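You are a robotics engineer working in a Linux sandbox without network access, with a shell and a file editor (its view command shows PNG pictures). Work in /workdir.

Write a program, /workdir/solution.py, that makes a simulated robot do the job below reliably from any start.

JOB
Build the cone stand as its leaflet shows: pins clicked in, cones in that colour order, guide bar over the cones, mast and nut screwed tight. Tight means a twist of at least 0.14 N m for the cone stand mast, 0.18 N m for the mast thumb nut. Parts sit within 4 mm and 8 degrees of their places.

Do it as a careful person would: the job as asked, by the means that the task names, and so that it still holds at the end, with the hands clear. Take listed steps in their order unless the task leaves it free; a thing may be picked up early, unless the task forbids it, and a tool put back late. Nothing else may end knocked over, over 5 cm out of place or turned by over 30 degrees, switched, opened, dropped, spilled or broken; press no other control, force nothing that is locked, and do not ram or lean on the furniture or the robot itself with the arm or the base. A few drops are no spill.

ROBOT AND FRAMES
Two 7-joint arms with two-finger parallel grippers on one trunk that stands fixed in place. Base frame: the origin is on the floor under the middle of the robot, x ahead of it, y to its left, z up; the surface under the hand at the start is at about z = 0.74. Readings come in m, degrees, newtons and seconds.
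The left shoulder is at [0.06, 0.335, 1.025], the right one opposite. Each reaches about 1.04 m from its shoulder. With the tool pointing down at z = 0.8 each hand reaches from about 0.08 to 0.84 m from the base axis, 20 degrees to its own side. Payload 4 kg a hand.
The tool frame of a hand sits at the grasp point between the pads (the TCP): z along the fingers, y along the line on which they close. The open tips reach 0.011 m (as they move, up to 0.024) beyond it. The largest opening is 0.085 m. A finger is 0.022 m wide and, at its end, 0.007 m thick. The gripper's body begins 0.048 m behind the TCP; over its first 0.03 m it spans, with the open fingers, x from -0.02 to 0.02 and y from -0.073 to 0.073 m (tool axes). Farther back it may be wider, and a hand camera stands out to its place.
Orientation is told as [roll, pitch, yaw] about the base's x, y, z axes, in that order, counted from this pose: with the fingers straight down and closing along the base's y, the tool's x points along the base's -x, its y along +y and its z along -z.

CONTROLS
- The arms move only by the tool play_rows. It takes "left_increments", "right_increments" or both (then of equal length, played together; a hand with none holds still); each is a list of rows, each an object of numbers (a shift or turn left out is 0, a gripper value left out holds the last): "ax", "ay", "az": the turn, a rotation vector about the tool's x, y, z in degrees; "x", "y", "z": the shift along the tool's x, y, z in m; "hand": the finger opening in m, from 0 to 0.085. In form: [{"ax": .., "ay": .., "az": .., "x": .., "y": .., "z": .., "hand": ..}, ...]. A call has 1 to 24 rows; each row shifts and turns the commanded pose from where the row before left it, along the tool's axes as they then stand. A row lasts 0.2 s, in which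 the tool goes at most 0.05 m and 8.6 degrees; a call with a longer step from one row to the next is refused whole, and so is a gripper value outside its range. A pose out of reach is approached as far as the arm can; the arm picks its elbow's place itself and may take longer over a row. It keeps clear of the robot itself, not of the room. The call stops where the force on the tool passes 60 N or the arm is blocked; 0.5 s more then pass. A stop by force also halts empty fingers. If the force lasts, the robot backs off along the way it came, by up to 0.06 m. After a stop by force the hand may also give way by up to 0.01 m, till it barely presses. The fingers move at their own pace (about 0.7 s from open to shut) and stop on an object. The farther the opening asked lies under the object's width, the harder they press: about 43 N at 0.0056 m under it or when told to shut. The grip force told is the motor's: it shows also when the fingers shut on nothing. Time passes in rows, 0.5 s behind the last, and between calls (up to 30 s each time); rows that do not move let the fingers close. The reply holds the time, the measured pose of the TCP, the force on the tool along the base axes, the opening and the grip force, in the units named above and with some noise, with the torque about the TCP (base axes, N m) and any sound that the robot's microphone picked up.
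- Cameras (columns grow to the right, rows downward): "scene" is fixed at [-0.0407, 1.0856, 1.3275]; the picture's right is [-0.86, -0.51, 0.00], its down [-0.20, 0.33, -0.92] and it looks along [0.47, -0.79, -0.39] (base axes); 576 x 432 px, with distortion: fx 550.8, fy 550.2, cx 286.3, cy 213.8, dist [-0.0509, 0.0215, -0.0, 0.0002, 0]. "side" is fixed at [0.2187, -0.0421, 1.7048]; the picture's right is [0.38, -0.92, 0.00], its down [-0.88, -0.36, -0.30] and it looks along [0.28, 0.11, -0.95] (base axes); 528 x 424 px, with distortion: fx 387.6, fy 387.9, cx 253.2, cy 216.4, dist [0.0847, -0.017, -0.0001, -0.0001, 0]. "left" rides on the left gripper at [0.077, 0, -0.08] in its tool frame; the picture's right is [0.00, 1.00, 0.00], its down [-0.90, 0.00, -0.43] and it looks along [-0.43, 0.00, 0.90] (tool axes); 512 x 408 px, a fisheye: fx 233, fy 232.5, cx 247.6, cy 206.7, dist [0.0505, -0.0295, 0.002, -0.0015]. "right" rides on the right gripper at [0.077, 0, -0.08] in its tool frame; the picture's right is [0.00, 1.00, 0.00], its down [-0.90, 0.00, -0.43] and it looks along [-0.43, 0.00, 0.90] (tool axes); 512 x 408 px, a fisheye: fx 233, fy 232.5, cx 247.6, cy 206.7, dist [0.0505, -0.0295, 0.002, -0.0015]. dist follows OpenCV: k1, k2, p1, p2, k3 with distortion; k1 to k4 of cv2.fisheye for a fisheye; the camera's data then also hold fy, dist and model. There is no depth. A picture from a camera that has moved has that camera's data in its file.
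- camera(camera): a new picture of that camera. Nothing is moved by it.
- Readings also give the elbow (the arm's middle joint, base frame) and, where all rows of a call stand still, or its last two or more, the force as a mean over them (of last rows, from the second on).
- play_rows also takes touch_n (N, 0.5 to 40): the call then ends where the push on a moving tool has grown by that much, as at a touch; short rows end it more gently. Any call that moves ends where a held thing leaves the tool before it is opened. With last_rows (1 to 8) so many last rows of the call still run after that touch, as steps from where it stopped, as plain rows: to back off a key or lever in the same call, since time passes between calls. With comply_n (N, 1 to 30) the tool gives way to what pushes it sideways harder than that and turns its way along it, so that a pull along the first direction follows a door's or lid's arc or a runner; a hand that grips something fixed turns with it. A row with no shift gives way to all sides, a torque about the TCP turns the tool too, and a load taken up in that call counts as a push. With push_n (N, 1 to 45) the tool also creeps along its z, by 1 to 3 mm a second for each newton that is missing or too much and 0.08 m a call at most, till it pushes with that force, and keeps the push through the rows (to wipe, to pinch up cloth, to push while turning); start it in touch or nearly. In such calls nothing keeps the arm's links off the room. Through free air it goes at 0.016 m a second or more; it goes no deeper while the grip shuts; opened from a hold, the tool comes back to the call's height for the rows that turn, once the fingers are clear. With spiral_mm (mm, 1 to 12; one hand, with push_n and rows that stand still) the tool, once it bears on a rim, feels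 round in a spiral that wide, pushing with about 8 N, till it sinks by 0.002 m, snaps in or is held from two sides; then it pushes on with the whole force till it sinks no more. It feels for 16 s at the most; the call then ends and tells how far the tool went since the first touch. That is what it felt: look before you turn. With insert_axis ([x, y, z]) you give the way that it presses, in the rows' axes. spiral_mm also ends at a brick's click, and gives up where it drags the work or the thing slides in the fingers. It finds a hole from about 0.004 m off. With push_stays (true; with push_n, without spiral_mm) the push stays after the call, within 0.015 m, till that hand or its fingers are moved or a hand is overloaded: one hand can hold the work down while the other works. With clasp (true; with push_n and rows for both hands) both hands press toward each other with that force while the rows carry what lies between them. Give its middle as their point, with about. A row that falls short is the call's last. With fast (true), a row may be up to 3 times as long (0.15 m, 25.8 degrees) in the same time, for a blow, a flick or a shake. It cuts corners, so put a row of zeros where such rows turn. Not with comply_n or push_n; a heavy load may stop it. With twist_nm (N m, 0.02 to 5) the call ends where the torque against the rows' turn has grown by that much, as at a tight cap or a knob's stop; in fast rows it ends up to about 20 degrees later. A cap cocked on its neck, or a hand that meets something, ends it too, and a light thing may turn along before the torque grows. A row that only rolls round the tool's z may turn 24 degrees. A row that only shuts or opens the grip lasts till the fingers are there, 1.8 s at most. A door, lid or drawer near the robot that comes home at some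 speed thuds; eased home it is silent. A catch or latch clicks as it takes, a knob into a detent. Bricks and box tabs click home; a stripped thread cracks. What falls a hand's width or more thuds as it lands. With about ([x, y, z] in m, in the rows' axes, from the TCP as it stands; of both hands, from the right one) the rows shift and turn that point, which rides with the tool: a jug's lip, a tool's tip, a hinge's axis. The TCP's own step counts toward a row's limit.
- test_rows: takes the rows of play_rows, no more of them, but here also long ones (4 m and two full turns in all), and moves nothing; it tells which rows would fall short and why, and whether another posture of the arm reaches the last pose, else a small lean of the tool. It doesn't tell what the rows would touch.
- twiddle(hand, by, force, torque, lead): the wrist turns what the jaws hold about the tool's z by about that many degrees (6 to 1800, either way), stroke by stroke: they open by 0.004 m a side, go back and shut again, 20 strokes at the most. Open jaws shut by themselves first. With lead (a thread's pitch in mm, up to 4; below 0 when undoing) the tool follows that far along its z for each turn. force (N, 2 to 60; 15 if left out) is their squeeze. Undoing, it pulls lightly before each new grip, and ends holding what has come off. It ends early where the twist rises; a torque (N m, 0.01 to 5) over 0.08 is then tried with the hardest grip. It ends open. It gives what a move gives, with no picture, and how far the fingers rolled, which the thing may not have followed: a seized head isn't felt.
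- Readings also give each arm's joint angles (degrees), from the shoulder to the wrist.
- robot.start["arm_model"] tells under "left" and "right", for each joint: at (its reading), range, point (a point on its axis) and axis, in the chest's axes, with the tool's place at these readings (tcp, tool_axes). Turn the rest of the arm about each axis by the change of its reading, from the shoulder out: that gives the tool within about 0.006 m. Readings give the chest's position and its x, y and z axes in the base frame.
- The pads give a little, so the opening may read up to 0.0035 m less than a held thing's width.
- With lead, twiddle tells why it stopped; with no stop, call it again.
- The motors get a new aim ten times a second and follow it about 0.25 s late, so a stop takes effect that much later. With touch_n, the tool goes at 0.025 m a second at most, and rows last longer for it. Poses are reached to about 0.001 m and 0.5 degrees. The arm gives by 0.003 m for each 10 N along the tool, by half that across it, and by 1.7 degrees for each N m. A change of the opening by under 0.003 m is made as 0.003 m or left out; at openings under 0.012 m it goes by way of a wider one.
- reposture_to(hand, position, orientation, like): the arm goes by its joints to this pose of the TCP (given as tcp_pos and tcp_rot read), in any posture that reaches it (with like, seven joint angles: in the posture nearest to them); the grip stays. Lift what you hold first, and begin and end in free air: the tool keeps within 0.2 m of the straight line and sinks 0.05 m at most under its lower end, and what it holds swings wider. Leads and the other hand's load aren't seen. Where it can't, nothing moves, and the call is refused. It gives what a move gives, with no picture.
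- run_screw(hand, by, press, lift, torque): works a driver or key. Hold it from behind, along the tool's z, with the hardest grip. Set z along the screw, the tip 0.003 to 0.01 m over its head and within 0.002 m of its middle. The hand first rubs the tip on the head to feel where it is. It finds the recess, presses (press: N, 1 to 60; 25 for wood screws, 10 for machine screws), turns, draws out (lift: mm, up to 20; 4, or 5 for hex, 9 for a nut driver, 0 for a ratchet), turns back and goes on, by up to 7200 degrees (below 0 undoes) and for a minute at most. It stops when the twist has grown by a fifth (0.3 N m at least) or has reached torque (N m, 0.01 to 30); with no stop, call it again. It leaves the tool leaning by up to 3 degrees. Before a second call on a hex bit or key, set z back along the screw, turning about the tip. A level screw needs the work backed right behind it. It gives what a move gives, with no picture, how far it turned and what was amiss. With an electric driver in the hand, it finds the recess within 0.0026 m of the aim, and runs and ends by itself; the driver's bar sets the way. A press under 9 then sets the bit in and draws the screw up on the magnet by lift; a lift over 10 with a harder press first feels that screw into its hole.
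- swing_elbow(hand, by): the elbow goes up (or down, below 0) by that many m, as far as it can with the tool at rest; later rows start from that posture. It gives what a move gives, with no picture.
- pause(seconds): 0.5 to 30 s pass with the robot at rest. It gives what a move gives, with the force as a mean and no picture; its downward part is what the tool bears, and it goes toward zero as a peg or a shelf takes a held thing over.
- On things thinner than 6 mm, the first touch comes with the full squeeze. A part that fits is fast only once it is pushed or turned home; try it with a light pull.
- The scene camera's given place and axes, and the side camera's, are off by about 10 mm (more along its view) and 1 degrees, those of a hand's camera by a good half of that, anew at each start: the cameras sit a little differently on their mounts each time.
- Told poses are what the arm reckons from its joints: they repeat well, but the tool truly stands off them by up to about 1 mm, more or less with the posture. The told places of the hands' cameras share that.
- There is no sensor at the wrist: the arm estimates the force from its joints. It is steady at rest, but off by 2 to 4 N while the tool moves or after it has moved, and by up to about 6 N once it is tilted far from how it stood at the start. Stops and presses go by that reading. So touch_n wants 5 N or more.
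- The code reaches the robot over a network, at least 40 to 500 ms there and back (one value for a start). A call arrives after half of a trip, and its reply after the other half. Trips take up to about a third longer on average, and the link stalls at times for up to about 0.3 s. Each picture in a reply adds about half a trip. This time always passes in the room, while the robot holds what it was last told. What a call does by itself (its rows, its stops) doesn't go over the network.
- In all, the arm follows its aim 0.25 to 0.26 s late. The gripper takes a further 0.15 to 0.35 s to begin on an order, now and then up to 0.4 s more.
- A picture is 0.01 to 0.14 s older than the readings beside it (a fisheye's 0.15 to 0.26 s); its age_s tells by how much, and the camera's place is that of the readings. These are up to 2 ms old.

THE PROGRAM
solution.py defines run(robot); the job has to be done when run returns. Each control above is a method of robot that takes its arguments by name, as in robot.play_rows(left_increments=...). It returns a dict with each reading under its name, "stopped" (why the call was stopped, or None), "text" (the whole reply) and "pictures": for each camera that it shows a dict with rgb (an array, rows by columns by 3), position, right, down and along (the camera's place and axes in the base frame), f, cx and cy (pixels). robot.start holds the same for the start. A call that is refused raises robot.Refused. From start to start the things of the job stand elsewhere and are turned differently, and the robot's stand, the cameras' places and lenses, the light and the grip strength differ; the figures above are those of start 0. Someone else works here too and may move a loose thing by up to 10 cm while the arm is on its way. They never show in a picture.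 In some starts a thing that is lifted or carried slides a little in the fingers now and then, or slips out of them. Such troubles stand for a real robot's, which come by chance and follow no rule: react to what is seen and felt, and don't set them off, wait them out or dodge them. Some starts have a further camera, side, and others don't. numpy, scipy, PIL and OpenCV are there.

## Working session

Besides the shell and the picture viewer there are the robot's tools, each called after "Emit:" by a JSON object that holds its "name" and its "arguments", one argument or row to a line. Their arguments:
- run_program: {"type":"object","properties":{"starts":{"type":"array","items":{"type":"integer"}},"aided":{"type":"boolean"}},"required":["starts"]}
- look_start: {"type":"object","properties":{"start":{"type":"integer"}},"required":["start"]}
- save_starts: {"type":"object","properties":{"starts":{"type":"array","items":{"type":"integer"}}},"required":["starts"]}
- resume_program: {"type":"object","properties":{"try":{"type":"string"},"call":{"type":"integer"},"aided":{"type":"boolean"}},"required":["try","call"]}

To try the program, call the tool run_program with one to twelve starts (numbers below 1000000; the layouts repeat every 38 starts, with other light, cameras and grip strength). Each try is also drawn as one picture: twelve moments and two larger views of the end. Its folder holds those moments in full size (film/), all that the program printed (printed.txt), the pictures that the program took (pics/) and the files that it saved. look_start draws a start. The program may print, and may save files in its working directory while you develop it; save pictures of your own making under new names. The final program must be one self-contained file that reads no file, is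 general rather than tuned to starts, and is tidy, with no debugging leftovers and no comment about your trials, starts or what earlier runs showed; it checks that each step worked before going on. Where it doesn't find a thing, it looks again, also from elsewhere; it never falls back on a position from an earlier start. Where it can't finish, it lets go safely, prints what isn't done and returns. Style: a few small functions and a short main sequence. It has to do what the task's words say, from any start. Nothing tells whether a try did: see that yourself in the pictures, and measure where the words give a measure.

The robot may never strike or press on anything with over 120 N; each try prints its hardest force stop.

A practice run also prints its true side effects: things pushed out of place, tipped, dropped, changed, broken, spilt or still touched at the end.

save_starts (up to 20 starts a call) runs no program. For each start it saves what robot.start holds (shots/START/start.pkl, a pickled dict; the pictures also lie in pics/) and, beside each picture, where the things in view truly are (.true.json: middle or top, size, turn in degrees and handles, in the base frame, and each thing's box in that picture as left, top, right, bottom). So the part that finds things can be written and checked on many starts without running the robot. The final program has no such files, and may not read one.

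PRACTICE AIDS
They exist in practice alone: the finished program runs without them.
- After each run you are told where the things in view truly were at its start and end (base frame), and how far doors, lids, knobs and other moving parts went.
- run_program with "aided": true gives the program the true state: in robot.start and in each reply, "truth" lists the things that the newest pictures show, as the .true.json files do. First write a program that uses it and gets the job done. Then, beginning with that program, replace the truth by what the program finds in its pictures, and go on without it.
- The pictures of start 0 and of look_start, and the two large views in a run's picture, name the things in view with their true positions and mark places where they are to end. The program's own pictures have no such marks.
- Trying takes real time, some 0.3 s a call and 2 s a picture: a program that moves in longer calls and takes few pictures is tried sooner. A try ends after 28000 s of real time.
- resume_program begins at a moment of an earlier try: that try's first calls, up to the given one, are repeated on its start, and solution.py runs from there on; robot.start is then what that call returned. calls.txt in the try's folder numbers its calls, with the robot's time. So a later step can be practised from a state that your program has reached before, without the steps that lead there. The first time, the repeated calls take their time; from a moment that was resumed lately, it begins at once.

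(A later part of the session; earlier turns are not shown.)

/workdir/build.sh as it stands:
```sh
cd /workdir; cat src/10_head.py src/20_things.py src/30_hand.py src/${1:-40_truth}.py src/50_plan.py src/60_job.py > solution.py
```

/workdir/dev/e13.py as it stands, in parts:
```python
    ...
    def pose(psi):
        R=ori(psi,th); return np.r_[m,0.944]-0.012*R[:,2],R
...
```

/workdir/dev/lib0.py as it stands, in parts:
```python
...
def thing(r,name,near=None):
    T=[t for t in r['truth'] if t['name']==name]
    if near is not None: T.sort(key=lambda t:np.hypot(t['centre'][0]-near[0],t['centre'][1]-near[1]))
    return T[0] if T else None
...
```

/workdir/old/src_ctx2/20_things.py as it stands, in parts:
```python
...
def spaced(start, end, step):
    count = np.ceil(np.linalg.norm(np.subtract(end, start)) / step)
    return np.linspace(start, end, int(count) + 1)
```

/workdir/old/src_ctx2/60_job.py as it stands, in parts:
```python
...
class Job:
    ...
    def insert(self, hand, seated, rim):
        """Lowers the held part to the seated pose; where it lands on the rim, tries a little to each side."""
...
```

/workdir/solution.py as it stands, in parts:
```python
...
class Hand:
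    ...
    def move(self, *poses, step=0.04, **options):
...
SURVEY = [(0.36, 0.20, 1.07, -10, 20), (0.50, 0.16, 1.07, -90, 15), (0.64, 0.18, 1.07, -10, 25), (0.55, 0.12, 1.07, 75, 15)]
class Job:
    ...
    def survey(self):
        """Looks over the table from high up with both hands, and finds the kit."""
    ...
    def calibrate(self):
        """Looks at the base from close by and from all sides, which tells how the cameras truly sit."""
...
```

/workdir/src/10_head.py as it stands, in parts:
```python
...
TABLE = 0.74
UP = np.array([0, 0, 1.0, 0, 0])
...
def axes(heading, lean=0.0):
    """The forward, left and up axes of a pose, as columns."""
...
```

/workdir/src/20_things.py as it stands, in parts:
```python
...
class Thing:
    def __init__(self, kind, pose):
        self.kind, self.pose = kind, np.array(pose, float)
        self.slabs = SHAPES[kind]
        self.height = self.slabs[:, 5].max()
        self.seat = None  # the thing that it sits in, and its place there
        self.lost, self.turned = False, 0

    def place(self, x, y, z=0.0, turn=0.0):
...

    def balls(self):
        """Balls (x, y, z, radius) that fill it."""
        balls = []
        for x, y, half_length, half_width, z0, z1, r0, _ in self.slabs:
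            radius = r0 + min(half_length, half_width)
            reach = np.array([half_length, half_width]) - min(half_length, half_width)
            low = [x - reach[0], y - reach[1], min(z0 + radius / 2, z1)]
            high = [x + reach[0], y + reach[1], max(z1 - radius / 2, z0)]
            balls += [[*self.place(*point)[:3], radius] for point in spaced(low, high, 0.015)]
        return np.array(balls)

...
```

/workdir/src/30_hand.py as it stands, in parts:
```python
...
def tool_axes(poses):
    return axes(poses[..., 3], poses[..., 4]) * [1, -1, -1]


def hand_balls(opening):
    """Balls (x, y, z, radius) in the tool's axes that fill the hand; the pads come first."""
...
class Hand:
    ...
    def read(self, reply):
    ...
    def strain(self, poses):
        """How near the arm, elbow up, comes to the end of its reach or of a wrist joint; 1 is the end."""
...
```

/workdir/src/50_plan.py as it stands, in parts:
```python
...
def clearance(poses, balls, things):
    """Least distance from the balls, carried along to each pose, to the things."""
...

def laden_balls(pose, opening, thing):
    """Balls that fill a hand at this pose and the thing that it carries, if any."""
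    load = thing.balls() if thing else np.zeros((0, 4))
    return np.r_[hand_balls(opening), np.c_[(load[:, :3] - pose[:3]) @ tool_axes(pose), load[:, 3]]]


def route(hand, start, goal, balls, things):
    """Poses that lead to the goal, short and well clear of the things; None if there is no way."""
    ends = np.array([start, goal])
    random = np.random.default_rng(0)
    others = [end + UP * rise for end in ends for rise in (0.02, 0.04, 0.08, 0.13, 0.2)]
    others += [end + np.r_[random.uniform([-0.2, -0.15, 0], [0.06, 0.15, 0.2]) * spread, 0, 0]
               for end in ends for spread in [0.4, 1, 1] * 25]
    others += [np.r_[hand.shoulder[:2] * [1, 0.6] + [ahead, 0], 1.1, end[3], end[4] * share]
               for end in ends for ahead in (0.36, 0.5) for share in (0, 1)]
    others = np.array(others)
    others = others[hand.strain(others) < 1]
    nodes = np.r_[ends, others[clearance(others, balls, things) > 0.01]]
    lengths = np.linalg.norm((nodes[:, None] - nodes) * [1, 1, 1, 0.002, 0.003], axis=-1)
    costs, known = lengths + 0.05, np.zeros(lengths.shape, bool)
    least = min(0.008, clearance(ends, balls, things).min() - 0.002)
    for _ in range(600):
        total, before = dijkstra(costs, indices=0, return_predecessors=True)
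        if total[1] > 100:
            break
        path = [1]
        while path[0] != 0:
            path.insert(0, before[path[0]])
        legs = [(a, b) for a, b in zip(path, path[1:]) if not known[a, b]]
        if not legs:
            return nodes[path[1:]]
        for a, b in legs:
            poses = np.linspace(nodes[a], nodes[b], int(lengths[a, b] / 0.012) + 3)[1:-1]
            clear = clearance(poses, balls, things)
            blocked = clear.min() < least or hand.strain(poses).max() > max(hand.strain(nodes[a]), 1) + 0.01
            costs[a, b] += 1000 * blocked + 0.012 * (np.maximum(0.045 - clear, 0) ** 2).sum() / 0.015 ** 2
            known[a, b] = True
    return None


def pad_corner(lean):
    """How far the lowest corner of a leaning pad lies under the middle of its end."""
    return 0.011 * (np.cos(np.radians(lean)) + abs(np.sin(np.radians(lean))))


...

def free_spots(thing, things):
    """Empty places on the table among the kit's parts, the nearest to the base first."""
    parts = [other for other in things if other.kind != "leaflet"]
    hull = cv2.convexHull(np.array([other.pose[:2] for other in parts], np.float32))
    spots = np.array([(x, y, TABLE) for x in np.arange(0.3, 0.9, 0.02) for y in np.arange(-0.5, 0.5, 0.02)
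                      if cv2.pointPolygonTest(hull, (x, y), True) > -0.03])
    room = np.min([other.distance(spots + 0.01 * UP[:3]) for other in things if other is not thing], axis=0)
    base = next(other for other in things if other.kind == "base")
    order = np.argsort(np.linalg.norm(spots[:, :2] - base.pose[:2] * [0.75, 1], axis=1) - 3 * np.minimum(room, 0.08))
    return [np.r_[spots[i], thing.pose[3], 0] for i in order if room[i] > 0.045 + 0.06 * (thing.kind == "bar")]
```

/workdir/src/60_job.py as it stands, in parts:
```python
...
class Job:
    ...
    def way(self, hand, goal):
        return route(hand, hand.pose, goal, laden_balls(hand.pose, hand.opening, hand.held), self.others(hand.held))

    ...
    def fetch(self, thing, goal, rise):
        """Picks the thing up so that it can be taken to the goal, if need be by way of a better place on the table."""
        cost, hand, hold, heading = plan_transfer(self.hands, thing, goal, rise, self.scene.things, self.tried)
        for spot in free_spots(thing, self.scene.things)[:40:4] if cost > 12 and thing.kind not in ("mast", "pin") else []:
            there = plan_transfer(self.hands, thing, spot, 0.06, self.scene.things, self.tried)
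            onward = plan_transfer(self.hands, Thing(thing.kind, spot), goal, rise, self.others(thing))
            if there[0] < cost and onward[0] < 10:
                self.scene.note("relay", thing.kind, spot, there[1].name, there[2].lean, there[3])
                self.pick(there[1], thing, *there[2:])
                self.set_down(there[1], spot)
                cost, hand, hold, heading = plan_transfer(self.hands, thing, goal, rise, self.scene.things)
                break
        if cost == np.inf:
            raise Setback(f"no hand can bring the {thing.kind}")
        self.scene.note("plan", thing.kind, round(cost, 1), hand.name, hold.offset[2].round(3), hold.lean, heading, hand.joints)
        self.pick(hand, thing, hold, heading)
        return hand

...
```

```bash
cd /workdir; cat dev/lay.py dev/plantest.py dev/p3.py; cat dev/show.py dev/cam.py; ls runs; ps aux | grep python | head
```

```text
import sys,time,pickle; sys.path.insert(0,'/workdir')
from solution import *
from truth import truth
class R: pass
def layout(s):
    T=[Thing(k if k!='cone' else 'teal',p) for k,p in (true_pose(t) for t in truth(s) if t['name'] in NAMES)]
    for t,c in zip([t for t in T if t.kind=='teal'],COLOURS): t.kind=c
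    m=[t for t in T if t.kind=='mast'][0]
    if not any(t.kind=='block' for t in T):
        b=Thing('block',m.pose*[1,1,0,1,1]+[0,0,.74,90,0]); b.pose=b.place(-0.07,0); T.append(b)
    if not any(t.kind=='leaflet' for t in T):
        base=[t for t in T if t.kind=='base'][0]
        x=max(m.pose[0]+0.025,max(base.place(a*.1,b*.055)[0] for a in(-1,1) for b in(-1,1)))+0.02
        T.append(Thing('leaflet',[x,m.pose[1]+0.1,.74,0,0]))
    return T
import sys; sys.path.insert(0,'/workdir/dev')
from lay import *
for s in map(int,sys.argv[1:]):
    r=R(); r.start=pickle.load(open(f'/workdir/shots/{s}/start.pkl','rb'))
    hands=[Hand(r,'left'),Hand(r,'right')]
    T=layout(s); base=[t for t in T if t.kind=='base'][0]; out=[]; t0=time.time()
    seq=[('mast',MAST_HOLE,.011,.005)]+[('pin',h,.01,.006) for h in PIN_HOLES]+[('holder',h,.016,.07) for h in PIN_HOLES]+[(c,h,.02,.066) for c,h in zip(COLOURS,PIN_HOLES)]+[('bar',MAST_HOLE,.206,.026),('nut',MAST_HOLE,.224,.008)]
    for k,h,z,rim in seq:
        c=[t for t in T if t.kind==k and not t.seat]
        if not c: out.append(k+'?'); continue
        th=min(c,key=lambda t:np.linalg.norm(t.pose[:2]-base.pose[:2]*[0.6,1])); goal=base.place(*h,z,-90)
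        p=plan_transfer(hands,th,goal,rim+0.014,T); tag=''
        if p[0]>12 and k not in('mast','pin'):
            tag='R-'
            for spot in free_spots(th,T)[:40:4]:
                a=plan_transfer(hands,th,spot,.06,T); b=plan_transfer(hands,Thing(k,spot),goal,rim+.014,[t for t in T if t is not th])
                if a[0]<p[0] and b[0]<10: tag=f'R{a[0]:.0f}+{b[0]:.0f}'; break
        out.append(k[0]+':'+tag+('INF' if p[0]==np.inf else f'{p[1].name[0]}{p[2].lean}/{p[0]:.0f}'))
        th.pose=goal; th.seat=True
        if k in('mast','nut'):
            j=Job.__new__(Job); j.hands=hands; j.scene=R(); j.scene.things=T
            try: hand,hold,a,b=j.plan_strokes(th,*(COLLAR if k=='mast' else (.025,.0015))); out.append(f'[{hold.lean}:{a-b:.0f}]')
            except Setback: out.append('[NO]')
    print(s,' '.join(out),f'{time.time()-t0:.0f}s',flush=True)
import sys; sys.path.insert(0,'/workdir/dev')
from lay import *
import solution as S
s=int(sys.argv[1]); N=int(sys.argv[2])
r=R(); r.start=pickle.load(open(f'/workdir/shots/{s}/start.pkl','rb'))
hands=[Hand(r,'left'),Hand(r,'right')]
T=layout(s); base=[t for t in T if t.kind=='base'][0]
seq=[('mast',MAST_HOLE,.011,.005)]+[('pin',h,.01,.006) for h in PIN_HOLES]+[('holder',h,.016,.07) for h in PIN_HOLES]+[(c,h,.02,.066) for c,h in zip(COLOURS,PIN_HOLES)]+[('bar',MAST_HOLE,.206,.026),('nut',MAST_HOLE,.224,.008)]
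old=S.route; cnt=[0]
def rt(hand,a,b,balls,things):
    t=time.time(); x=old(hand,a,b,balls,things); cnt[0]+=1
    if x is None:
        print('  route',hand.name,a.round(3),b.round(3),clearance(np.array([a,b]),balls,things).round(3),hand.strain(np.array([a,b])).round(2),round(time.time()-t,1),'line strain',hand.strain(np.linspace(a,b,9)).round(2))
        if cnt[0]>2: sys.exit()
    return x
S.route=rt
for n,(k,h,z,rim) in enumerate(seq):
    th=min([t for t in T if t.kind==k and not t.seat],key=lambda t:np.linalg.norm(t.pose[:2]-base.pose[:2]*[0.6,1])); goal=base.place(*h,z,-90)
    if n==N:
        print(s,k,th.pose.round(3),goal.round(3)); others=[t for t in T if t is not th]
        p=plan_transfer(hands,th,goal,rim+.014,T); print(p[0])
        for lean in LEANS:
            for hand in hands:
                hold=hold_at(GRIPS[k][0],GRIPS[k][1][0],lean,0 if k=='bar' else None); o=[]
                for hold in [hold]+([hold._replace(turn=180)] if k=='bar' else []):
                  for t,rise in ((th,.04),(Thing(k,goal),rim+.014)):
                    a,c=rate_headings(hand,t,hold,rise,others); o.append(f'{len(a)}/{c.min():.0f}@{a[c.argmin()]:.0f}' if len(a) else '-')
                print(lean,hand.name[0],*o,end=' | ')
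        print(); break
    th.pose=goal; th.seat=True
import sys; sys.path.insert(0,'/workdir/dev')
from cam import *
import glob
# show.py cols scale RUN:n,n,n RUN:n ...   (RUN = e.g. 019_start0)
cols=int(sys.argv[1]); sc=float(sys.argv[2]); ims=[]
for spec in sys.argv[3:]:
    run,ns=spec.split(':')
    for n in ns.split(','):
        v=load(f'/workdir/runs/{run}/'+(f'v{int(n):03d}' if n.isdigit() else n)+'.pkl'); im=v['pic']['rgb']
        im=cv2.resize(im,None,fx=sc,fy=sc,interpolation=cv2.INTER_CUBIC)
        im=(255*(im/255.)**0.75).astype(np.uint8)
        cv2.putText(im,f"{run.split('start')[1]}:{n} {v.get('label','')}",(3,14),0,0.5,(255,255,0),1); ims.append(im)
while len(ims)%cols: ims.append(ims[0]*0)
save('/workdir/tmp/a.png',np.vstack([np.hstack(ims[i:i+cols]) for i in range(0,len(ims),cols)]))
import numpy as np, cv2, pickle
def project(pic,P):
    P=np.asarray(P,float); d=P-pic['position']
    x,y,z=d@pic['right'],d@pic['down'],d@pic['along']
    k=pic['dist']
    if pic['model']=='fisheye':
        r=np.hypot(x,y)+1e-12; t=np.arctan2(r,z)
        s=t*(1+k[0]*t**2+k[1]*t**4+k[2]*t**6+k[3]*t**8)/r
        u,v=x*s,y*s
    else:
        x,y=x/z,y/z; r2=x*x+y*y; s=1+k[0]*r2+k[1]*r2**2+k[4]*r2**3
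        u=x*s+2*k[2]*x*y+k[3]*(r2+2*x*x); v=y*s+k[2]*(r2+2*y*y)+2*k[3]*x*y
    return np.stack([pic['f']*u+pic['cx'],pic['fy']*v+pic['cy']],-1)
def rays(pic,uv):
    uv=np.asarray(uv,float); u=(uv[...,0]-pic['cx'])/pic['f']; v=(uv[...,1]-pic['cy'])/pic['fy']
    k=pic['dist']; r=np.hypot(u,v)+1e-12; t=r.copy()
    if pic['model']=='fisheye':
        for _ in range(12): t=r/(1+k[0]*t**2+k[1]*t**4+k[2]*t**6+k[3]*t**8)
        c=np.stack([u/r*np.sin(t),v/r*np.sin(t),np.cos(t)],-1)
    else:
        for _ in range(12): t=r/(1+k[0]*t**2+k[1]*t**4+k[4]*t**6)
        c=np.stack([u/r*t,v/r*t,np.ones_like(t)],-1); c/=np.linalg.norm(c,axis=-1,keepdims=True)
    return c@np.array([pic['right'],pic['down'],pic['along']])
def onplane(pic,uv,z):
    d=rays(pic,uv); return pic['position']+d*((z-pic['position'][2])/d[...,2])[...,None]
def sample(pic,P,interp=cv2.INTER_CUBIC):
    uv=project(pic,P).astype(np.float32)
    return cv2.remap(pic['rgb'],uv[...,0],uv[...,1],interp)
def plane(pic,o,a,b,w,h,res):
    """picture of the plane through o (its middle) with right a and down b"""
    U,V=np.meshgrid((np.arange(int(w/res))+.5)*res-w/2,(np.arange(int(h/res))+.5)*res-h/2)
    return sample(pic,np.array(o)+U[...,None]*np.array(a)+V[...,None]*np.array(b))
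def save(name,rgb): cv2.imwrite(name,np.ascontiguousarray(rgb[:,:,::-1]))
def load(f): return pickle.load(open(f,'rb'))
003_start0
004_start0
005_start0
006_start10
007_start10
008_start10
009_start10
010_start10
011_start0
012_start10
013_start10
014_start10
015_start10
016_start36
017_start10
018_start10
019_start0
019_start20
020_start11
020_start15
020_start20
020_start28
020_start33
020_start5
021_start28
022_start28
023_start28
024_start20
025_start11
025_start28
026_start28
027_start11
027_start28
028_start28
agent     4016  0.0  0.0   4320  2692 ?        S    05:41   0:00 grep python
```

View /workdir/start0/pics/000_side.png

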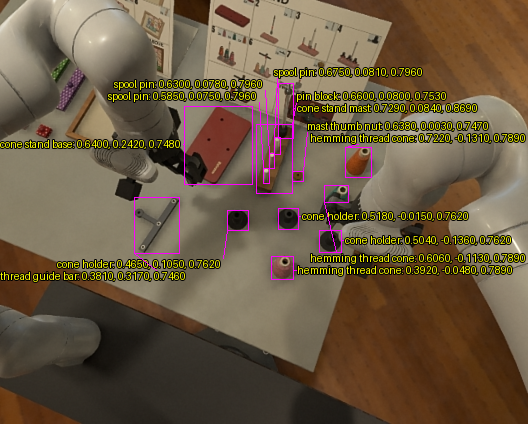

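View /workdir/start0/pics/000_scene.png

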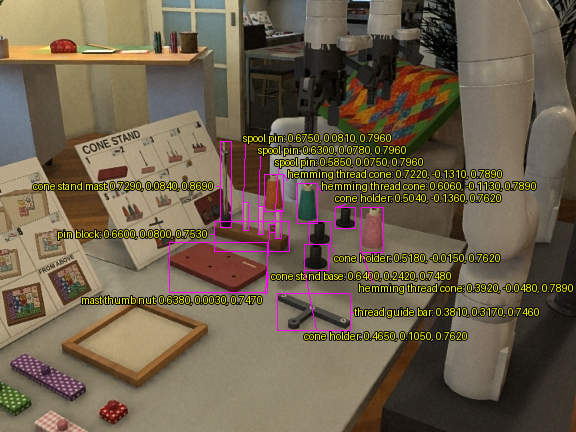

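```bash
cd /workdir; python - <<'E'
import re
p='src/20_things.py'; s=open(p).read()
a=s.index('    def balls(self):'); 
s=s[:a]+'''    def skin(self):
        """Points all over its sides, in its own frame."""
        points = []
        for x, y, half_length, half_width, z0, z1, r0, r1 in self.slabs:
            ways = axes(np.arange(22.5, 400, 45))[:, :2, 0]
            for z, radius in np.linspace((z0, r0), (z1, r1), int((z1 - z0) / 0.015) + 2):
                corners = (x, y) + np.sign(ways) * (half_length, half_width) + radius * ways
                points += [[*point, z] for a, b in zip(corners, corners[1:]) for point in spaced(a, b, 0.021)[1:]]
        return np.array(points)

    def points(self):
        return self.pose[:3] + self.skin() @ axes(*self.pose[3:]).T

    def top(self):
        return self.pose[2] + self.height if abs(self.pose[4]) < 45 else TABLE + 2 * self.slabs[:, 6].max()


'''
s=s.replace("        self.lost, self.turned = False, 0\n","        self.home, self.lost, self.turned = self.pose.copy(), False, 0\n")
open(p,'w').write(s)
p='src/50_plan.py'; s=open(p).read()
a=s.index('def laden_balls'); b=s.index('def pad_corner')
s=s[:a]+'''def laden_balls(pose, opening, thing):
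    """Balls that fill a hand at this pose and cover the thing that it carries, if any."""
    load = thing.points() if thing else np.zeros((0, 3))
    return np.r_[hand_balls(opening), np.c_[(load - pose[:3]) @ tool_axes(pose), np.full(len(load), 0.002)]]


def crowding(clear):
    return (np.maximum(0.04 - clear, 0) / 0.12) ** 2


def waypoints(hand, ends):
    """Poses within the arm's reach by way of which it might go from one end to the other."""
    random = np.random.default_rng(0)
    poses = [end + UP * rise for end in ends for rise in (0.02, 0.04, 0.08, 0.13, 0.2, 0.26)]
    poses += [end + np.r_[random.uniform([-0.2, -0.15, 0], [0.06, 0.15, 0.25]) * spread, 0, 0]
              for end in ends for spread in [0.4, 1, 1] * 20]
    poses += [np.r_[hand.shoulder[:2] * [1, 0.6] + [ahead, 0], 1.1, end[3], end[4] * share]
              for end in ends for ahead in (0.36, 0.5) for share in (0, 1)]
    return np.array(poses)[hand.strain(np.array(poses)) < 1]


def route(hand, start, goal, balls, things):
    """Poses that lead to the goal, short and well clear of the things; None if there is no way."""
    nodes = np.r_[[start, goal], waypoints(hand, (start, goal))]
    room = clearance(nodes, balls, things)
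    least, usable = min(0.008, room[:2].min() - 0.002), (room > 0.01) | (np.arange(len(nodes)) < 2)
    nodes, room = nodes[usable], room[usable]
    lengths = np.linalg.norm((nodes[:, None] - nodes) * [1, 1, 1, 0.002, 0.003], axis=-1)
    guesses = lengths + 0.05 + 3 * (crowding(room[:, None]) + crowding(room))
    costs = np.full(lengths.shape, np.nan)
    for tries in range(300):
        total, before = dijkstra(np.where(np.isnan(costs), guesses * (1 + tries / 40), costs), indices=0,
                                 return_predecessors=True)
        if total[1] > 1000:
            break
        path = [1]
        while path[0] != 0:
            path.insert(0, before[path[0]])
        legs = [(a, b) for a, b in zip(path, path[1:]) if np.isnan(costs[a, b])]
        if not legs:
            return nodes[path[1:]]
        for a, b in legs:
            poses = np.linspace(nodes[a], nodes[b], int(lengths[a, b] / 0.012) + 3)[1:-1]
            clear = clearance(poses, balls, things)
            blocked = clear.min() < least or hand.strain(poses).max() > max(hand.strain(nodes[a]), 1) + 0.01
            costs[a, b] = 1000 * blocked + lengths[a, b] + 0.05 + crowding(clear).sum()
            if blocked:
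                like = np.exp(-(lengths[a][:, None] ** 2 + lengths[b] ** 2) / 0.1 ** 2)
                guesses += 0.15 * like
    return None


'''+s[b:]
a=s.index('def free_spots')
s=s[:a]+'''def free_spots(thing, heading, things):
    """Empty places on the table among the kit's parts, the roomiest and nearest to the base first."""
    hull = cv2.convexHull(np.array([other.home[:2] for other in things if other.kind != "leaflet"], np.float32))
    spots = np.array([(x, y, TABLE, heading, 0) for x in np.arange(0.3, 0.9, 0.02) for y in np.arange(-0.5, 0.5, 0.02)])
    skin = thing.skin()
    corners = skin[np.r_[skin.argmin(0)[:2], skin.argmax(0)[:2]]] @ axes(heading).T
    spots = spots[[all(cv2.pointPolygonTest(hull, tuple(spot[:2] + corner[:2]), True) > -0.04 for corner in corners)
                   for spot in spots]]
    room = clearance(spots, np.c_[skin * [1, -1, -1], np.zeros(len(skin))], [other for other in things if other is not thing])
    base = next(other for other in things if other.kind == "base")
    order = np.argsort(np.linalg.norm(spots[:, :2] - base.pose[:2] * [0.75, 1], axis=1) - 3 * room)
    return [spots[i] for i in order if room[i] > 0.025]
'''
open(p,'w').write(s)
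for p in ('src/60_job.py',):
    s=open(p).read(); s=s.replace("free_spots(thing, self.scene.things)","free_spots(thing, goal[3], self.scene.things)"); open(p,'w').write(s)
s=open('dev/plantest.py').read().replace("free_spots(th,T)","free_spots(th,goal[3],T)"); open('dev/plantest.py','w').write(s)
E
sh build.sh; timeout 500 python dev/plantest.py 0 5 1 11 14
```

```text
0 m:l-40/3 [0:280] p:l0/1 p:l25/2 p:l0/1 h:l0/2 h:l25/3 h:l0/1 o:l25/2 t:l15/1 p:l0/0 b:l15/5 n:l15/2 [0:280] 4s
5 m:l-40/2 [0:280] p:l0/1 p:l25/2 p:l15/1 h:l0/2 h:l25/3 h:l25/4 o:l15/1 t:l45/6 p:l0/0 b:l0/4 n:l0/1 [0:280] 4s
1 m:l-40/1 [0:280] p:l0/0 p:l25/2 p:l0/0 h:l0/1 h:l25/3 h:r15/2 o:l35/3 t:l15/1 p:l0/0 b:l0/5 n:l15/2 [0:280] 3s
11 m:l-40/4 [18:100] p:l0/1 p:l25/2 p:l15/1 h:l0/2 h:l25/3 h:l25/3 o:l15/1 t:r35/4 p:l15/1 b:R2+5INF n:l25/3 [18:90] 4s
14 m:l-40/4 [18:100] p:l0/0 p:l25/2 p:l15/1 h:l0/2 h:l25/3 h:r25/3 o:l15/1 t:l15/1 p:l15/1 b:R4+5INF n:l15/7 [18:100] 5s
```

```bash
cd /workdir; (timeout 550 python dev/plantest.py $(seq 0 18) > tmp/pt1.txt &  timeout 550 python dev/plantest.py $(seq 19 37) > tmp/pt2.txt; wait); cat tmp/pt1.txt tmp/pt2.txt | grep -E 'INF|NO|/[0-9][0-9]|\?|R'
```

```text
8 m:l-40/3 [0:280] p:l0/0 p:l25/2 p:l0/0 h:l0/1 h:l25/3 h:l15/3 o:l0/0 t:l15/1 p:l0/0 b:l0/4 n:R-INF [0:280] 10s
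11 m:l-40/4 [18:100] p:l0/1 p:l25/2 p:l15/1 h:l0/2 h:l25/3 h:l25/3 o:l15/1 t:r35/4 p:l15/1 b:R2+5INF n:l25/3 [18:90] 5s
14 m:l-40/4 [18:100] p:l0/0 p:l25/2 p:l15/1 h:l0/2 h:l25/3 h:r25/3 o:l15/1 t:l15/1 p:l15/1 b:R4+5INF n:l15/7 [18:100] 5s
15 m:r-40/6 [10:140] p:l15/3 p:l25/2 p:l25/2 h:l15/3 h:l25/3 h:r35/5 o:l15/4 t:l45/5 p:l15/1 b:R1+4INF n:r25/3 [10:140] 5s
16 m:l-40/3 [0:280] p:l0/0 p:l25/2 p:r0/0 h:l15/2 h:R-INF h:r15/2 o:r15/1 t:r15/1 p:l0/0 b:l0/4 n:l0/2 [0:280] 12s
25 m:l-40/2 [0:280] p:l15/1 p:l0/4 p:l0/1 h:l15/2 h:l0/4 h:l0/2 o:l15/1 t:l45/8 p:l15/1 b:R3+3INF n:l15/2 [0:280] 5s
28 m:r-40/5 [10:120] p:r25/2 p:l45/8 p:l25/1 h:r25/3 h:R-INF h:R0+2l45/12 o:r25/2 t:l45/10 p:R1+1r65/15 b:r35/6 n:l15/2 [10:120] 15s
```

```bash
cd /workdir; sh build.sh; cat >> solution.py <<'E'

def run(robot):
    job = Job(robot)
    try:
        job.survey()
        job.calibrate()
    except Setback as setback:
        print("not done:", setback)
    print(job.scene.n, sorted(t.kind[0] for t in job.scene.things))
E
```

```text
(no output)
```

Emit:
{"name": "run_program", "arguments": {
  "starts": [38,46,54,66,71,49],
  "aided": true
}}

```text
start 38: the program ran to its end; ended at 32 s after 17 calls; force stops 0; side effects: none; picture: runs/029_start38/film.png
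truly, at the start (base frame, m): cone stand base middle [0.64, 0.242, 0.748], turned 173.0 degrees; cone holder middle [0.504, -0.136, 0.762], turned -121.0 degrees; hemming thread cone middle [0.722, -0.131, 0.789], turned -26.0 degrees; cone holder middle [0.518, -0.015, 0.762], turned -178.0 degrees; hemming thread cone middle [0.606, -0.113, 0.789], turned -156.0 degrees; cone holder middle [0.465, 0.105, 0.762], turned 31.0 degrees; hemming thread cone middle [0.392, -0.048, 0.789], turned -34.0 degrees; thread guide bar middle [0.381, 0.317, 0.746], turned -7.0 degrees; cone stand mast middle [0.729, 0.084, 0.869], turned -86.0 degrees; spool pin middle [0.585, 0.075, 0.796], turned -86.0 degrees; spool pin middle [0.63, 0.078, 0.796], turned -86.0 degrees; spool pin middle [0.675, 0.081, 0.796], turned -86.0 degrees; mast thumb nut middle [0.638, 0.003, 0.747], turned 75.0 degrees; pin block middle [0.66, 0.08, 0.753], turned -86.0 degrees; cone stand leaflet middle [0.878, 0.138, 0.873], turned -89.0 degrees; quilt block frame middle [0.595, 0.535, 0.749], turned -90.0 degrees
truly, at the end (base frame, m): cone stand base middle [0.64, 0.242, 0.748], turned 173.0 degrees; cone holder middle [0.504, -0.136, 0.762], turned -121.0 degrees; hemming thread cone middle [0.722, -0.131, 0.789], turned -26.0 degrees; cone holder middle [0.518, -0.015, 0.762], turned -178.0 degrees; hemming thread cone middle [0.606, -0.113, 0.789], turned -156.0 degrees; cone holder middle [0.465, 0.105, 0.762], turned 31.0 degrees; hemming thread cone middle [0.392, -0.048, 0.789], turned -34.0 degrees; thread guide bar middle [0.381, 0.317, 0.746], turned -7.0 degrees; cone stand mast middle [0.729, 0.084, 0.869], turned -86.0 degrees; spool pin middle [0.585, 0.075, 0.796], turned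 -86.0 degrees; spool pin middle [0.63, 0.078, 0.796], turned -86.0 degrees; spool pin middle [0.675, 0.081, 0.796], turned -86.0 degrees; mast thumb nut middle [0.638, 0.003, 0.747], turned 75.0 degrees; pin block middle [0.66, 0.08, 0.753], turned -86.0 degrees; cone stand leaflet middle [0.878, 0.138, 0.873], turned -89.0 degrees
not done: the left hand was held up on its way
4 []

start 46: the program ran to its end; ended at 103 s after 57 calls; force stops 0; side effects: none; picture: runs/029_start46/film.png
truly, at the start (base frame, m): cone stand base middle [0.64, 0.302, 0.748], turned -91.0 degrees; cone holder middle [0.704, -0.085, 0.762], turned -80.0 degrees; hemming thread cone middle [0.431, 0.203, 0.789], turned -83.0 degrees; cone holder middle [0.443, 0.09, 0.762], turned 81.0 degrees; hemming thread cone middle [0.552, 0.01, 0.789], turned -160.0 degrees; cone holder middle [0.657, 0.002, 0.762], turned -67.0 degrees; hemming thread cone middle [0.437, -0.131, 0.789], turned -173.0 degrees; thread guide bar middle [0.462, 0.332, 0.746], turned -140.0 degrees; cone stand mast middle [0.685, 0.108, 0.869], turned -91.0 degrees; spool pin middle [0.54, 0.11, 0.796], turned -91.0 degrees; spool pin middle [0.585, 0.11, 0.796], turned -91.0 degrees; spool pin middle [0.63, 0.109, 0.796], turned -91.0 degrees; mast thumb nut middle [0.739, 0.169, 0.747], turned 178.0 degrees; pin block middle [0.615, 0.109, 0.753], turned -91.0 degrees; quilt block frame middle [0.595, 0.535, 0.749], turned -90.0 degrees
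truly, at the end (base frame, m): cone stand base middle [0.64, 0.302, 0.748], turned -91.0 degrees; cone holder middle [0.704, -0.085, 0.762], turned -80.0 degrees; hemming thread cone middle [0.431, 0.203, 0.789], turned -83.0 degrees; cone holder middle [0.443, 0.09, 0.762], turned 81.0 degrees; hemming thread cone middle [0.552, 0.01, 0.789], turned -160.0 degrees; cone holder middle [0.657, 0.002, 0.762], turned -67.0 degrees; hemming thread cone middle [0.437, -0.131, 0.789], turned -173.0 degrees; thread guide bar middle [0.462, 0.332, 0.746], turned -140.0 degrees; cone stand mast middle [0.685, 0.108, 0.869], turned -91.0 degrees; spool pin middle [0.54, 0.11, 0.796], turned -91.0 degrees; spool pin middle [0.585, 0.11, 0.796], turned -91.0 degrees; spool pin middle [0.63, 0.109, 0.796], turned -91.0 degrees; mast thumb nut middle [0.739, 0.169, 0.747], turned 178.0 degrees; pin block middle [0.615, 0.109, 0.753], turned -91.0 degrees; cone stand leaflet middle [0.878, 0.144, 0.873], turned -90.0 degrees; quilt block frame middle [0.595, 0.535, 0.749], turned -90.0 degrees
16 ['b', 'b', 'b', 'h', 'h', 'h', 'l', 'm', 'n', 'o', 'p', 'p', 'p', 'p', 't']

start 54: the program ran to its end; ended at 90 s after 56 calls; force stops 0; side effects: none; picture: runs/029_start54/film.png
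truly, at the start (base frame, m): cone stand base middle [0.59, 0.125, 0.748], turned -92.0 degrees; cone holder middle [0.486, -0.221, 0.762], turned -32.0 degrees; hemming thread cone middle [0.498, -0.334, 0.789], turned 128.0 degrees; cone holder middle [0.807, -0.281, 0.762], turned 98.0 degrees; hemming thread cone middle [0.608, -0.17, 0.789], turned -63.0 degrees; cone holder middle [0.708, -0.102, 0.762], turned 15.0 degrees; hemming thread cone middle [0.317, -0.017, 0.789], turned 95.0 degrees; thread guide bar middle [0.411, 0.165, 0.746], turned 112.0 degrees; cone stand mast middle [0.673, -0.022, 0.869], turned -88.0 degrees; spool pin middle [0.528, -0.026, 0.796], turned -88.0 degrees; spool pin middle [0.573, -0.025, 0.796], turned -88.0 degrees; spool pin middle [0.618, -0.024, 0.796], turned -88.0 degrees; mast thumb nut middle [0.522, -0.093, 0.747], turned -96.0 degrees; quilt block frame middle [0.595, 0.385, 0.749], turned -90.0 degrees; pin block middle [0.603, -0.024, 0.753], turned -88.0 degrees; square patch middle [0.495, 0.535, 0.753], turned -90.0 degrees
truly, at the end (base frame, m): cone stand base middle [0.59, 0.125, 0.748], turned -92.0 degrees; cone holder middle [0.486, -0.221, 0.762], turned -32.0 degrees; hemming thread cone middle [0.498, -0.334, 0.789], turned 128.0 degrees; cone holder middle [0.807, -0.281, 0.762], turned 98.0 degrees; hemming thread cone middle [0.608, -0.17, 0.789], turned -63.0 degrees; cone holder middle [0.708, -0.102, 0.762], turned 15.0 degrees; hemming thread cone middle [0.317, -0.017, 0.789], turned 95.0 degrees; thread guide bar middle [0.411, 0.165, 0.746], turned 112.0 degrees; cone stand mast middle [0.673, -0.022, 0.869], turned -88.0 degrees; spool pin middle [0.528, -0.026, 0.796], turned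 -88.0 degrees; spool pin middle [0.573, -0.025, 0.796], turned -88.0 degrees; spool pin middle [0.618, -0.024, 0.796], turned -88.0 degrees; mast thumb nut middle [0.522, -0.093, 0.747], turned -96.0 degrees; pin block middle [0.603, -0.024, 0.753], turned -88.0 degrees; quilt block frame middle [0.595, 0.385, 0.749], turned -90.0 degrees; cone stand leaflet middle [0.873, -0.007, 0.873], turned -88.0 degrees
16 ['b', 'b', 'b', 'h', 'h', 'h', 'l', 'm', 'n', 'o', 'p', 'p', 'p', 'p', 't']

start 66: the program ran to its end; ended at 85 s after 54 calls; force stops 0; side effects: none; picture: runs/029_start66/film.png
truly, at the start (base frame, m): cone stand base middle [0.731, 0.104, 0.748], turned 88.0 degrees; cone holder middle [0.52, -0.18, 0.762], turned 84.0 degrees; hemming thread cone middle [0.681, -0.206, 0.789], turned 36.0 degrees; cone holder middle [0.766, -0.217, 0.762], turned -93.0 degrees; hemming thread cone middle [0.523, -0.317, 0.789], turned 61.0 degrees; cone holder middle [0.738, -0.313, 0.762], turned -87.0 degrees; hemming thread cone middle [0.834, -0.315, 0.789], turned -132.0 degrees; thread guide bar middle [0.502, 0.088, 0.746], turned 49.0 degrees; cone stand mast middle [0.77, -0.048, 0.869], turned -86.0 degrees; spool pin middle [0.625, -0.057, 0.796], turned -86.0 degrees; spool pin middle [0.67, -0.054, 0.796], turned -86.0 degrees; spool pin middle [0.715, -0.051, 0.796], turned -86.0 degrees; mast thumb nut middle [0.595, -0.158, 0.747], turned -119.0 degrees; pin block middle [0.7, -0.052, 0.753], turned -86.0 degrees; quilt block frame middle [0.645, 0.335, 0.749], turned -90.0 degrees
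truly, at the end (base frame, m): cone stand base middle [0.731, 0.104, 0.748], turned 88.0 degrees; cone holder middle [0.52, -0.18, 0.762], turned 84.0 degrees; hemming thread cone middle [0.681, -0.206, 0.789], turned 36.0 degrees; cone holder middle [0.766, -0.217, 0.762], turned -93.0 degrees; hemming thread cone middle [0.523, -0.317, 0.789], turned 61.0 degrees; cone holder middle [0.738, -0.313, 0.762], turned -87.0 degrees; hemming thread cone middle [0.834, -0.315, 0.789], turned -132.0 degrees; thread guide bar middle [0.502, 0.088, 0.746], turned 49.0 degrees; cone stand mast middle [0.77, -0.048, 0.869], turned -86.0 degrees; spool pin middle [0.625, -0.057, 0.796], turned -86.0 degrees; spool pin middle [0.67, -0.054, 0.796], turned -86.0 degrees; spool pin middle [0.715, -0.051, 0.796], turned -86.0 degrees; mast thumb nut middle [0.595, -0.158, 0.747], turned -119.0 degrees; pin block middle [0.7, -0.052, 0.753], turned -86.0 degrees; cone stand leaflet middle [0.925, -0.031, 0.873], turned -91.0 degrees; quilt block frame middle [0.645, 0.335, 0.749], turned -90.0 degrees
16 ['b', 'b', 'b', 'h', 'h', 'h', 'l', 'm', 'n', 'o', 'p', 'p', 'p', 'p', 't']

start 71: the program ran to its end; ended at 89 s after 56 calls; force stops 0; side effects: none; picture: runs/029_start71/film.png
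truly, at the start (base frame, m): cone stand base middle [0.543, -0.044, 0.748], turned 92.0 degrees; cone holder middle [0.811, 0.317, 0.762], turned 122.0 degrees; hemming thread cone middle [0.499, 0.293, 0.789], turned 104.0 degrees; cone holder middle [0.748, 0.22, 0.762], turned -83.0 degrees; hemming thread cone middle [0.536, 0.21, 0.789], turned 22.0 degrees; cone holder middle [0.666, 0.218, 0.762], turned -50.0 degrees; hemming thread cone middle [0.754, 0.104, 0.789], turned 18.0 degrees; thread guide bar middle [0.728, -0.054, 0.746], turned -117.0 degrees; cone stand mast middle [0.468, 0.119, 0.869], turned 83.0 degrees; spool pin middle [0.612, 0.101, 0.796], turned 83.0 degrees; spool pin middle [0.567, 0.106, 0.796], turned 83.0 degrees; spool pin middle [0.522, 0.112, 0.796], turned 83.0 degrees; mast thumb nut middle [0.715, -0.204, 0.747], turned 80.0 degrees; pin block middle [0.537, 0.11, 0.753], turned 83.0 degrees; cone stand leaflet middle [0.326, 0.065, 0.873], turned 90.0 degrees; quilt block frame middle [0.605, -0.335, 0.749], turned 90.0 degrees
truly, at the end (base frame, m): cone stand base middle [0.543, -0.044, 0.748], turned 92.0 degrees; cone holder middle [0.811, 0.317, 0.762], turned 122.0 degrees; hemming thread cone middle [0.499, 0.293, 0.789], turned 104.0 degrees; cone holder middle [0.748, 0.22, 0.762], turned -83.0 degrees; hemming thread cone middle [0.536, 0.21, 0.789], turned 22.0 degrees; cone holder middle [0.666, 0.218, 0.762], turned -50.0 degrees; hemming thread cone middle [0.754, 0.104, 0.789], turned 18.0 degrees; thread guide bar middle [0.728, -0.054, 0.746], turned -117.0 degrees; cone stand mast middle [0.468, 0.119, 0.869], turned 83.0 degrees; spool pin middle [0.612, 0.101, 0.796], turned 83.0 degrees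; spool pin middle [0.567, 0.106, 0.796], turned 83.0 degrees; spool pin middle [0.522, 0.112, 0.796], turned 83.0 degrees; mast thumb nut middle [0.715, -0.204, 0.747], turned 80.0 degrees; pin block middle [0.537, 0.11, 0.753], turned 83.0 degrees; cone stand leaflet middle [0.326, 0.065, 0.873], turned 90.0 degrees; quilt block frame middle [0.605, -0.335, 0.749], turned 90.0 degrees
16 ['b', 'b', 'b', 'h', 'h', 'h', 'l', 'm', 'n', 'o', 'p', 'p', 'p', 'p', 't']

start 49: the program ran to its end; ended at 107 s after 54 calls; force stops 0; side effects: none; picture: runs/029_start49/film.png
truly, at the start (base frame, m): cone stand base middle [0.729, 0.221, 0.748], turned -82.0 degrees; cone holder middle [0.442, 0.26, 0.762], turned 58.0 degrees; hemming thread cone middle [0.645, -0.045, 0.789], turned 69.0 degrees; cone holder middle [0.674, -0.186, 0.762], turned -5.0 degrees; hemming thread cone middle [0.898, -0.156, 0.789], turned 175.0 degrees; cone holder middle [0.439, 0.024, 0.762], turned -22.0 degrees; hemming thread cone middle [0.405, 0.104, 0.789], turned 93.0 degrees; thread guide bar middle [0.565, 0.26, 0.746], turned 87.0 degrees; cone stand mast middle [0.749, 0.05, 0.869], turned -87.0 degrees; spool pin middle [0.604, 0.041, 0.796], turned -87.0 degrees; spool pin middle [0.649, 0.044, 0.796], turned -87.0 degrees; spool pin middle [0.694, 0.047, 0.796], turned -87.0 degrees; mast thumb nut middle [0.739, -0.097, 0.747], turned 81.0 degrees; pin block middle [0.679, 0.046, 0.753], turned -87.0 degrees; quilt block frame middle [0.645, 0.485, 0.749], turned -90.0 degrees
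truly, at the end (base frame, m): cone stand base middle [0.729, 0.221, 0.748], turned -82.0 degrees; cone holder middle [0.442, 0.26, 0.762], turned 58.0 degrees; hemming thread cone middle [0.645, -0.045, 0.789], turned 69.0 degrees; cone holder middle [0.674, -0.186, 0.762], turned -5.0 degrees; hemming thread cone middle [0.898, -0.156, 0.789], turned 175.0 degrees; cone holder middle [0.439, 0.024, 0.762], turned -22.0 degrees; hemming thread cone middle [0.405, 0.104, 0.789], turned 93.0 degrees; thread guide bar middle [0.565, 0.26, 0.746], turned 87.0 degrees; cone stand mast middle [0.749, 0.05, 0.869], turned -87.0 degrees; spool pin middle [0.604, 0.041, 0.796], turned -87.0 degrees; spool pin middle [0.649, 0.044, 0.796], turned -87.0 degrees; spool pin middle [0.694, 0.047, 0.796], turned -87.0 degrees; mast thumb nut middle [0.739, -0.097, 0.747], turned 81.0 degrees; pin block middle [0.679, 0.046, 0.753], turned -87.0 degrees; cone stand leaflet middle [0.927, 0.108, 0.873], turned -89.0 degrees; quilt block frame middle [0.645, 0.485, 0.749], turned -90.0 degrees
16 ['b', 'b', 'b', 'h', 'h', 'h', 'l', 'm', 'n', 'o', 'p', 'p', 'p', 'p', 't']
```

```bash
cd /workdir; cut -c1-200 runs/029_start38/calls.txt | tail -8; python - <<'E'
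import pickle
for s in (46,54,66,71,49):
    print(s,[ (lambda v:v['pose'].round(2).tolist())(pickle.load(open(f'runs/029_start{s}/v{n:03d}.pkl','rb'))) for n in (4,8,9,10,11,12,13,14,15)][:3])
E
```

```text
10 20.2 s play_rows
11 21.0 s play_rows
12 21.0 s camera
13 24.1 s play_rows
14 24.8 s play_rows
15 24.9 s camera
16 27.9 s play_rows
17 32.0 s play_rows
46 [[0.55, 0.12, 1.07, 74.87, 15.1], [0.64, 0.3, 0.86, 116.7, 0.0], [0.64, 0.3, 0.86, 36.8, 0.2]]
54 [[0.55, 0.12, 1.07, 74.78, 14.9], [0.59, 0.12, 0.86, 98.4, -0.0], [0.59, 0.13, 0.86, 18.2, 0.3]]
66 [[0.55, 0.12, 1.07, 74.7, 14.7], [0.7, 0.11, 0.86, 100.8, 0.1], [0.7, 0.11, 0.86, 21.3, -0.2]]
71 [[0.55, 0.12, 1.07, 74.8, 15.2], [0.54, -0.04, 0.86, 82.0, 0.2], [0.54, -0.04, 0.86, 1.7, -0.1]]
49 [[0.55, 0.12, 1.07, 74.67, 14.8], [0.73, 0.22, 0.86, 110.1, 0.4], [0.73, 0.22, 0.86, 30.6, -0.3]]
```

View /workdir/runs/029_start38/film.png

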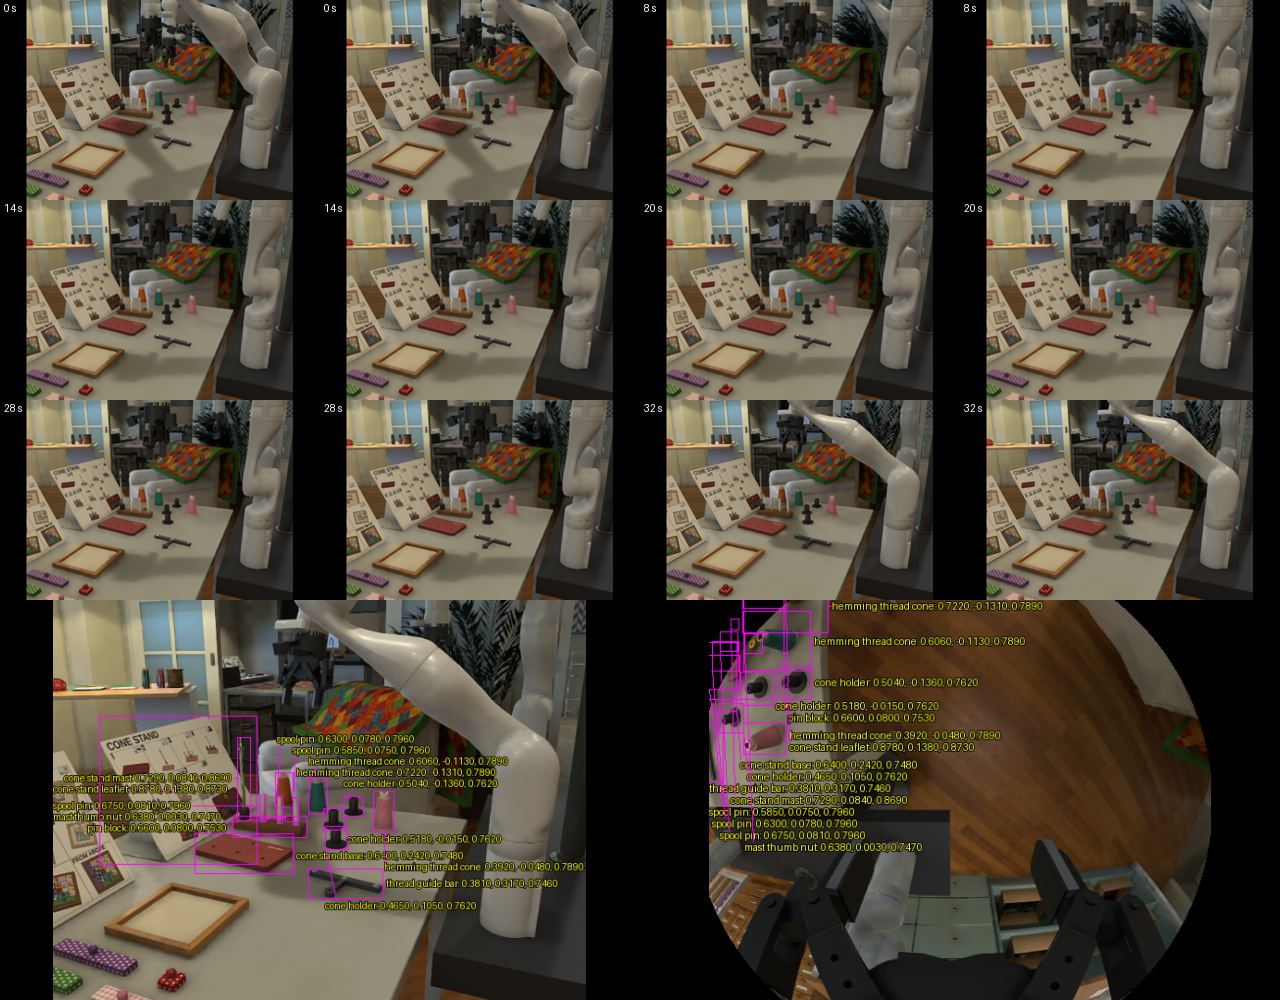

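```bash
cd /workdir; sh build.sh; cat >> solution.py <<'E'

def run(robot):
    job = Job(robot)
    h=job.hands[0]; print(h.pose,h.joints)
    h.move(np.array(SURVEY[-1])); print(h.pose,h.joints); print(h.reply['text'][:1500])
    h.move(np.array(SURVEY[-1])); print(h.pose,h.joints)
E
```

```text
(no output)
```

Emit:
{"name": "resume_program", "arguments": {
  "try": "029_start38",
  "call": 16,
  "aided": true
}}

```text
start 38: the program ran to its end; ended at 33 s after 2 calls; force stops 0; side effects: none; picture: runs/030_start38/film.png
truly, at the start (base frame, m): cone stand base middle [0.64, 0.242, 0.748], turned 173.0 degrees; cone holder middle [0.504, -0.136, 0.762], turned -121.0 degrees; hemming thread cone middle [0.722, -0.131, 0.789], turned -26.0 degrees; cone holder middle [0.518, -0.015, 0.762], turned -178.0 degrees; hemming thread cone middle [0.606, -0.113, 0.789], turned -156.0 degrees; cone holder middle [0.465, 0.105, 0.762], turned 31.0 degrees; hemming thread cone middle [0.392, -0.048, 0.789], turned -34.0 degrees; thread guide bar middle [0.381, 0.317, 0.746], turned -7.0 degrees; cone stand mast middle [0.729, 0.084, 0.869], turned -86.0 degrees; spool pin middle [0.585, 0.075, 0.796], turned -86.0 degrees; spool pin middle [0.63, 0.078, 0.796], turned -86.0 degrees; spool pin middle [0.675, 0.081, 0.796], turned -86.0 degrees; mast thumb nut middle [0.638, 0.003, 0.747], turned 75.0 degrees; pin block middle [0.66, 0.08, 0.753], turned -86.0 degrees; cone stand leaflet middle [0.878, 0.138, 0.873], turned -89.0 degrees; quilt block frame middle [0.595, 0.535, 0.749], turned -90.0 degrees
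truly, at the end (base frame, m): cone stand base middle [0.64, 0.242, 0.748], turned 173.0 degrees; cone holder middle [0.504, -0.136, 0.762], turned -121.0 degrees; hemming thread cone middle [0.722, -0.131, 0.789], turned -26.0 degrees; cone holder middle [0.518, -0.015, 0.762], turned -178.0 degrees; hemming thread cone middle [0.606, -0.113, 0.789], turned -156.0 degrees; cone holder middle [0.465, 0.105, 0.762], turned 31.0 degrees; hemming thread cone middle [0.392, -0.048, 0.789], turned -34.0 degrees; thread guide bar middle [0.381, 0.317, 0.746], turned -7.0 degrees; cone stand mast middle [0.729, 0.084, 0.869], turned -86.0 degrees; spool pin middle [0.585, 0.075, 0.796], turned -86.0 degrees; spool pin middle [0.63, 0.078, 0.796], turned -86.0 degrees; spool pin middle [0.675, 0.081, 0.796], turned -86.0 degrees; mast thumb nut middle [0.638, 0.003, 0.747], turned 75.0 degrees; pin block middle [0.66, 0.08, 0.753], turned -86.0 degrees; cone stand leaflet middle [0.878, 0.138, 0.873], turned -89.0 degrees
[ 0.36   0.47   1.099 -0.     0.2  ] [76.7, -3.7, 100.1, 93.9, 3.5, 85.3, 23.1]
[ 0.536  0.144  1.07  69.973 14.   ] [175.4, -49.9, 93.1, 64.1, 62.9, 113.6, -129.6]
time: 32.0
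left_tcp_pos: [0.5348, 0.1416, 1.0817]
left_tcp_rot: [-0.3, 14.0, -110.1]
left_contact_force: [-2.3, 2.3, 1.1]
left_torque: [-0.41, -0.32, -0.13]
left_grip_width: 0.0852
left_grasp_force: 0.0
left_joint angles: [175.4, -49.9, 93.1, 64.1, 62.9, 113.6, -129.6]
left_elbow: [0.3779, 0.344, 1.301]
left hand out of reach, approached as far as the arm can: row 10 (row 10: joint 1 at its end (1 is at the shoulder); short by 0.028 m and 5.0 degrees)
right_tcp_pos: [0.3602, -0.4702, 1.1114]
right_tcp_rot: [0.0, -0.2, 179.9]
right_contact_force: [0.0, 1.3, 0.5]
right_torque: [-0.13, 0.03, 0.18]
right_grip_width: 0.0852
right_grasp_force: 0.0
right_joint angles: [-10.3, 2.2, 15.7, 92.3, -0.5, 85.7, 25.9]
right_elbow: [0.077, -0.3389, 1.4449]
left joints allow a turn about the tool's z of: [300.0, -40.0]
chest position: [-0.0003, 0.0, 1.0249]
chest axes: [[1.0, 0.0, 0.0], [0.0, 1.0, 0.0], [0.0, 0.0, 1.0]]
[ 0.537  0.144  1.071 70.5   13.7  ] [175.3, -47.8, 97.2, 63.9, 59.8, 111.1, -128.4]
```

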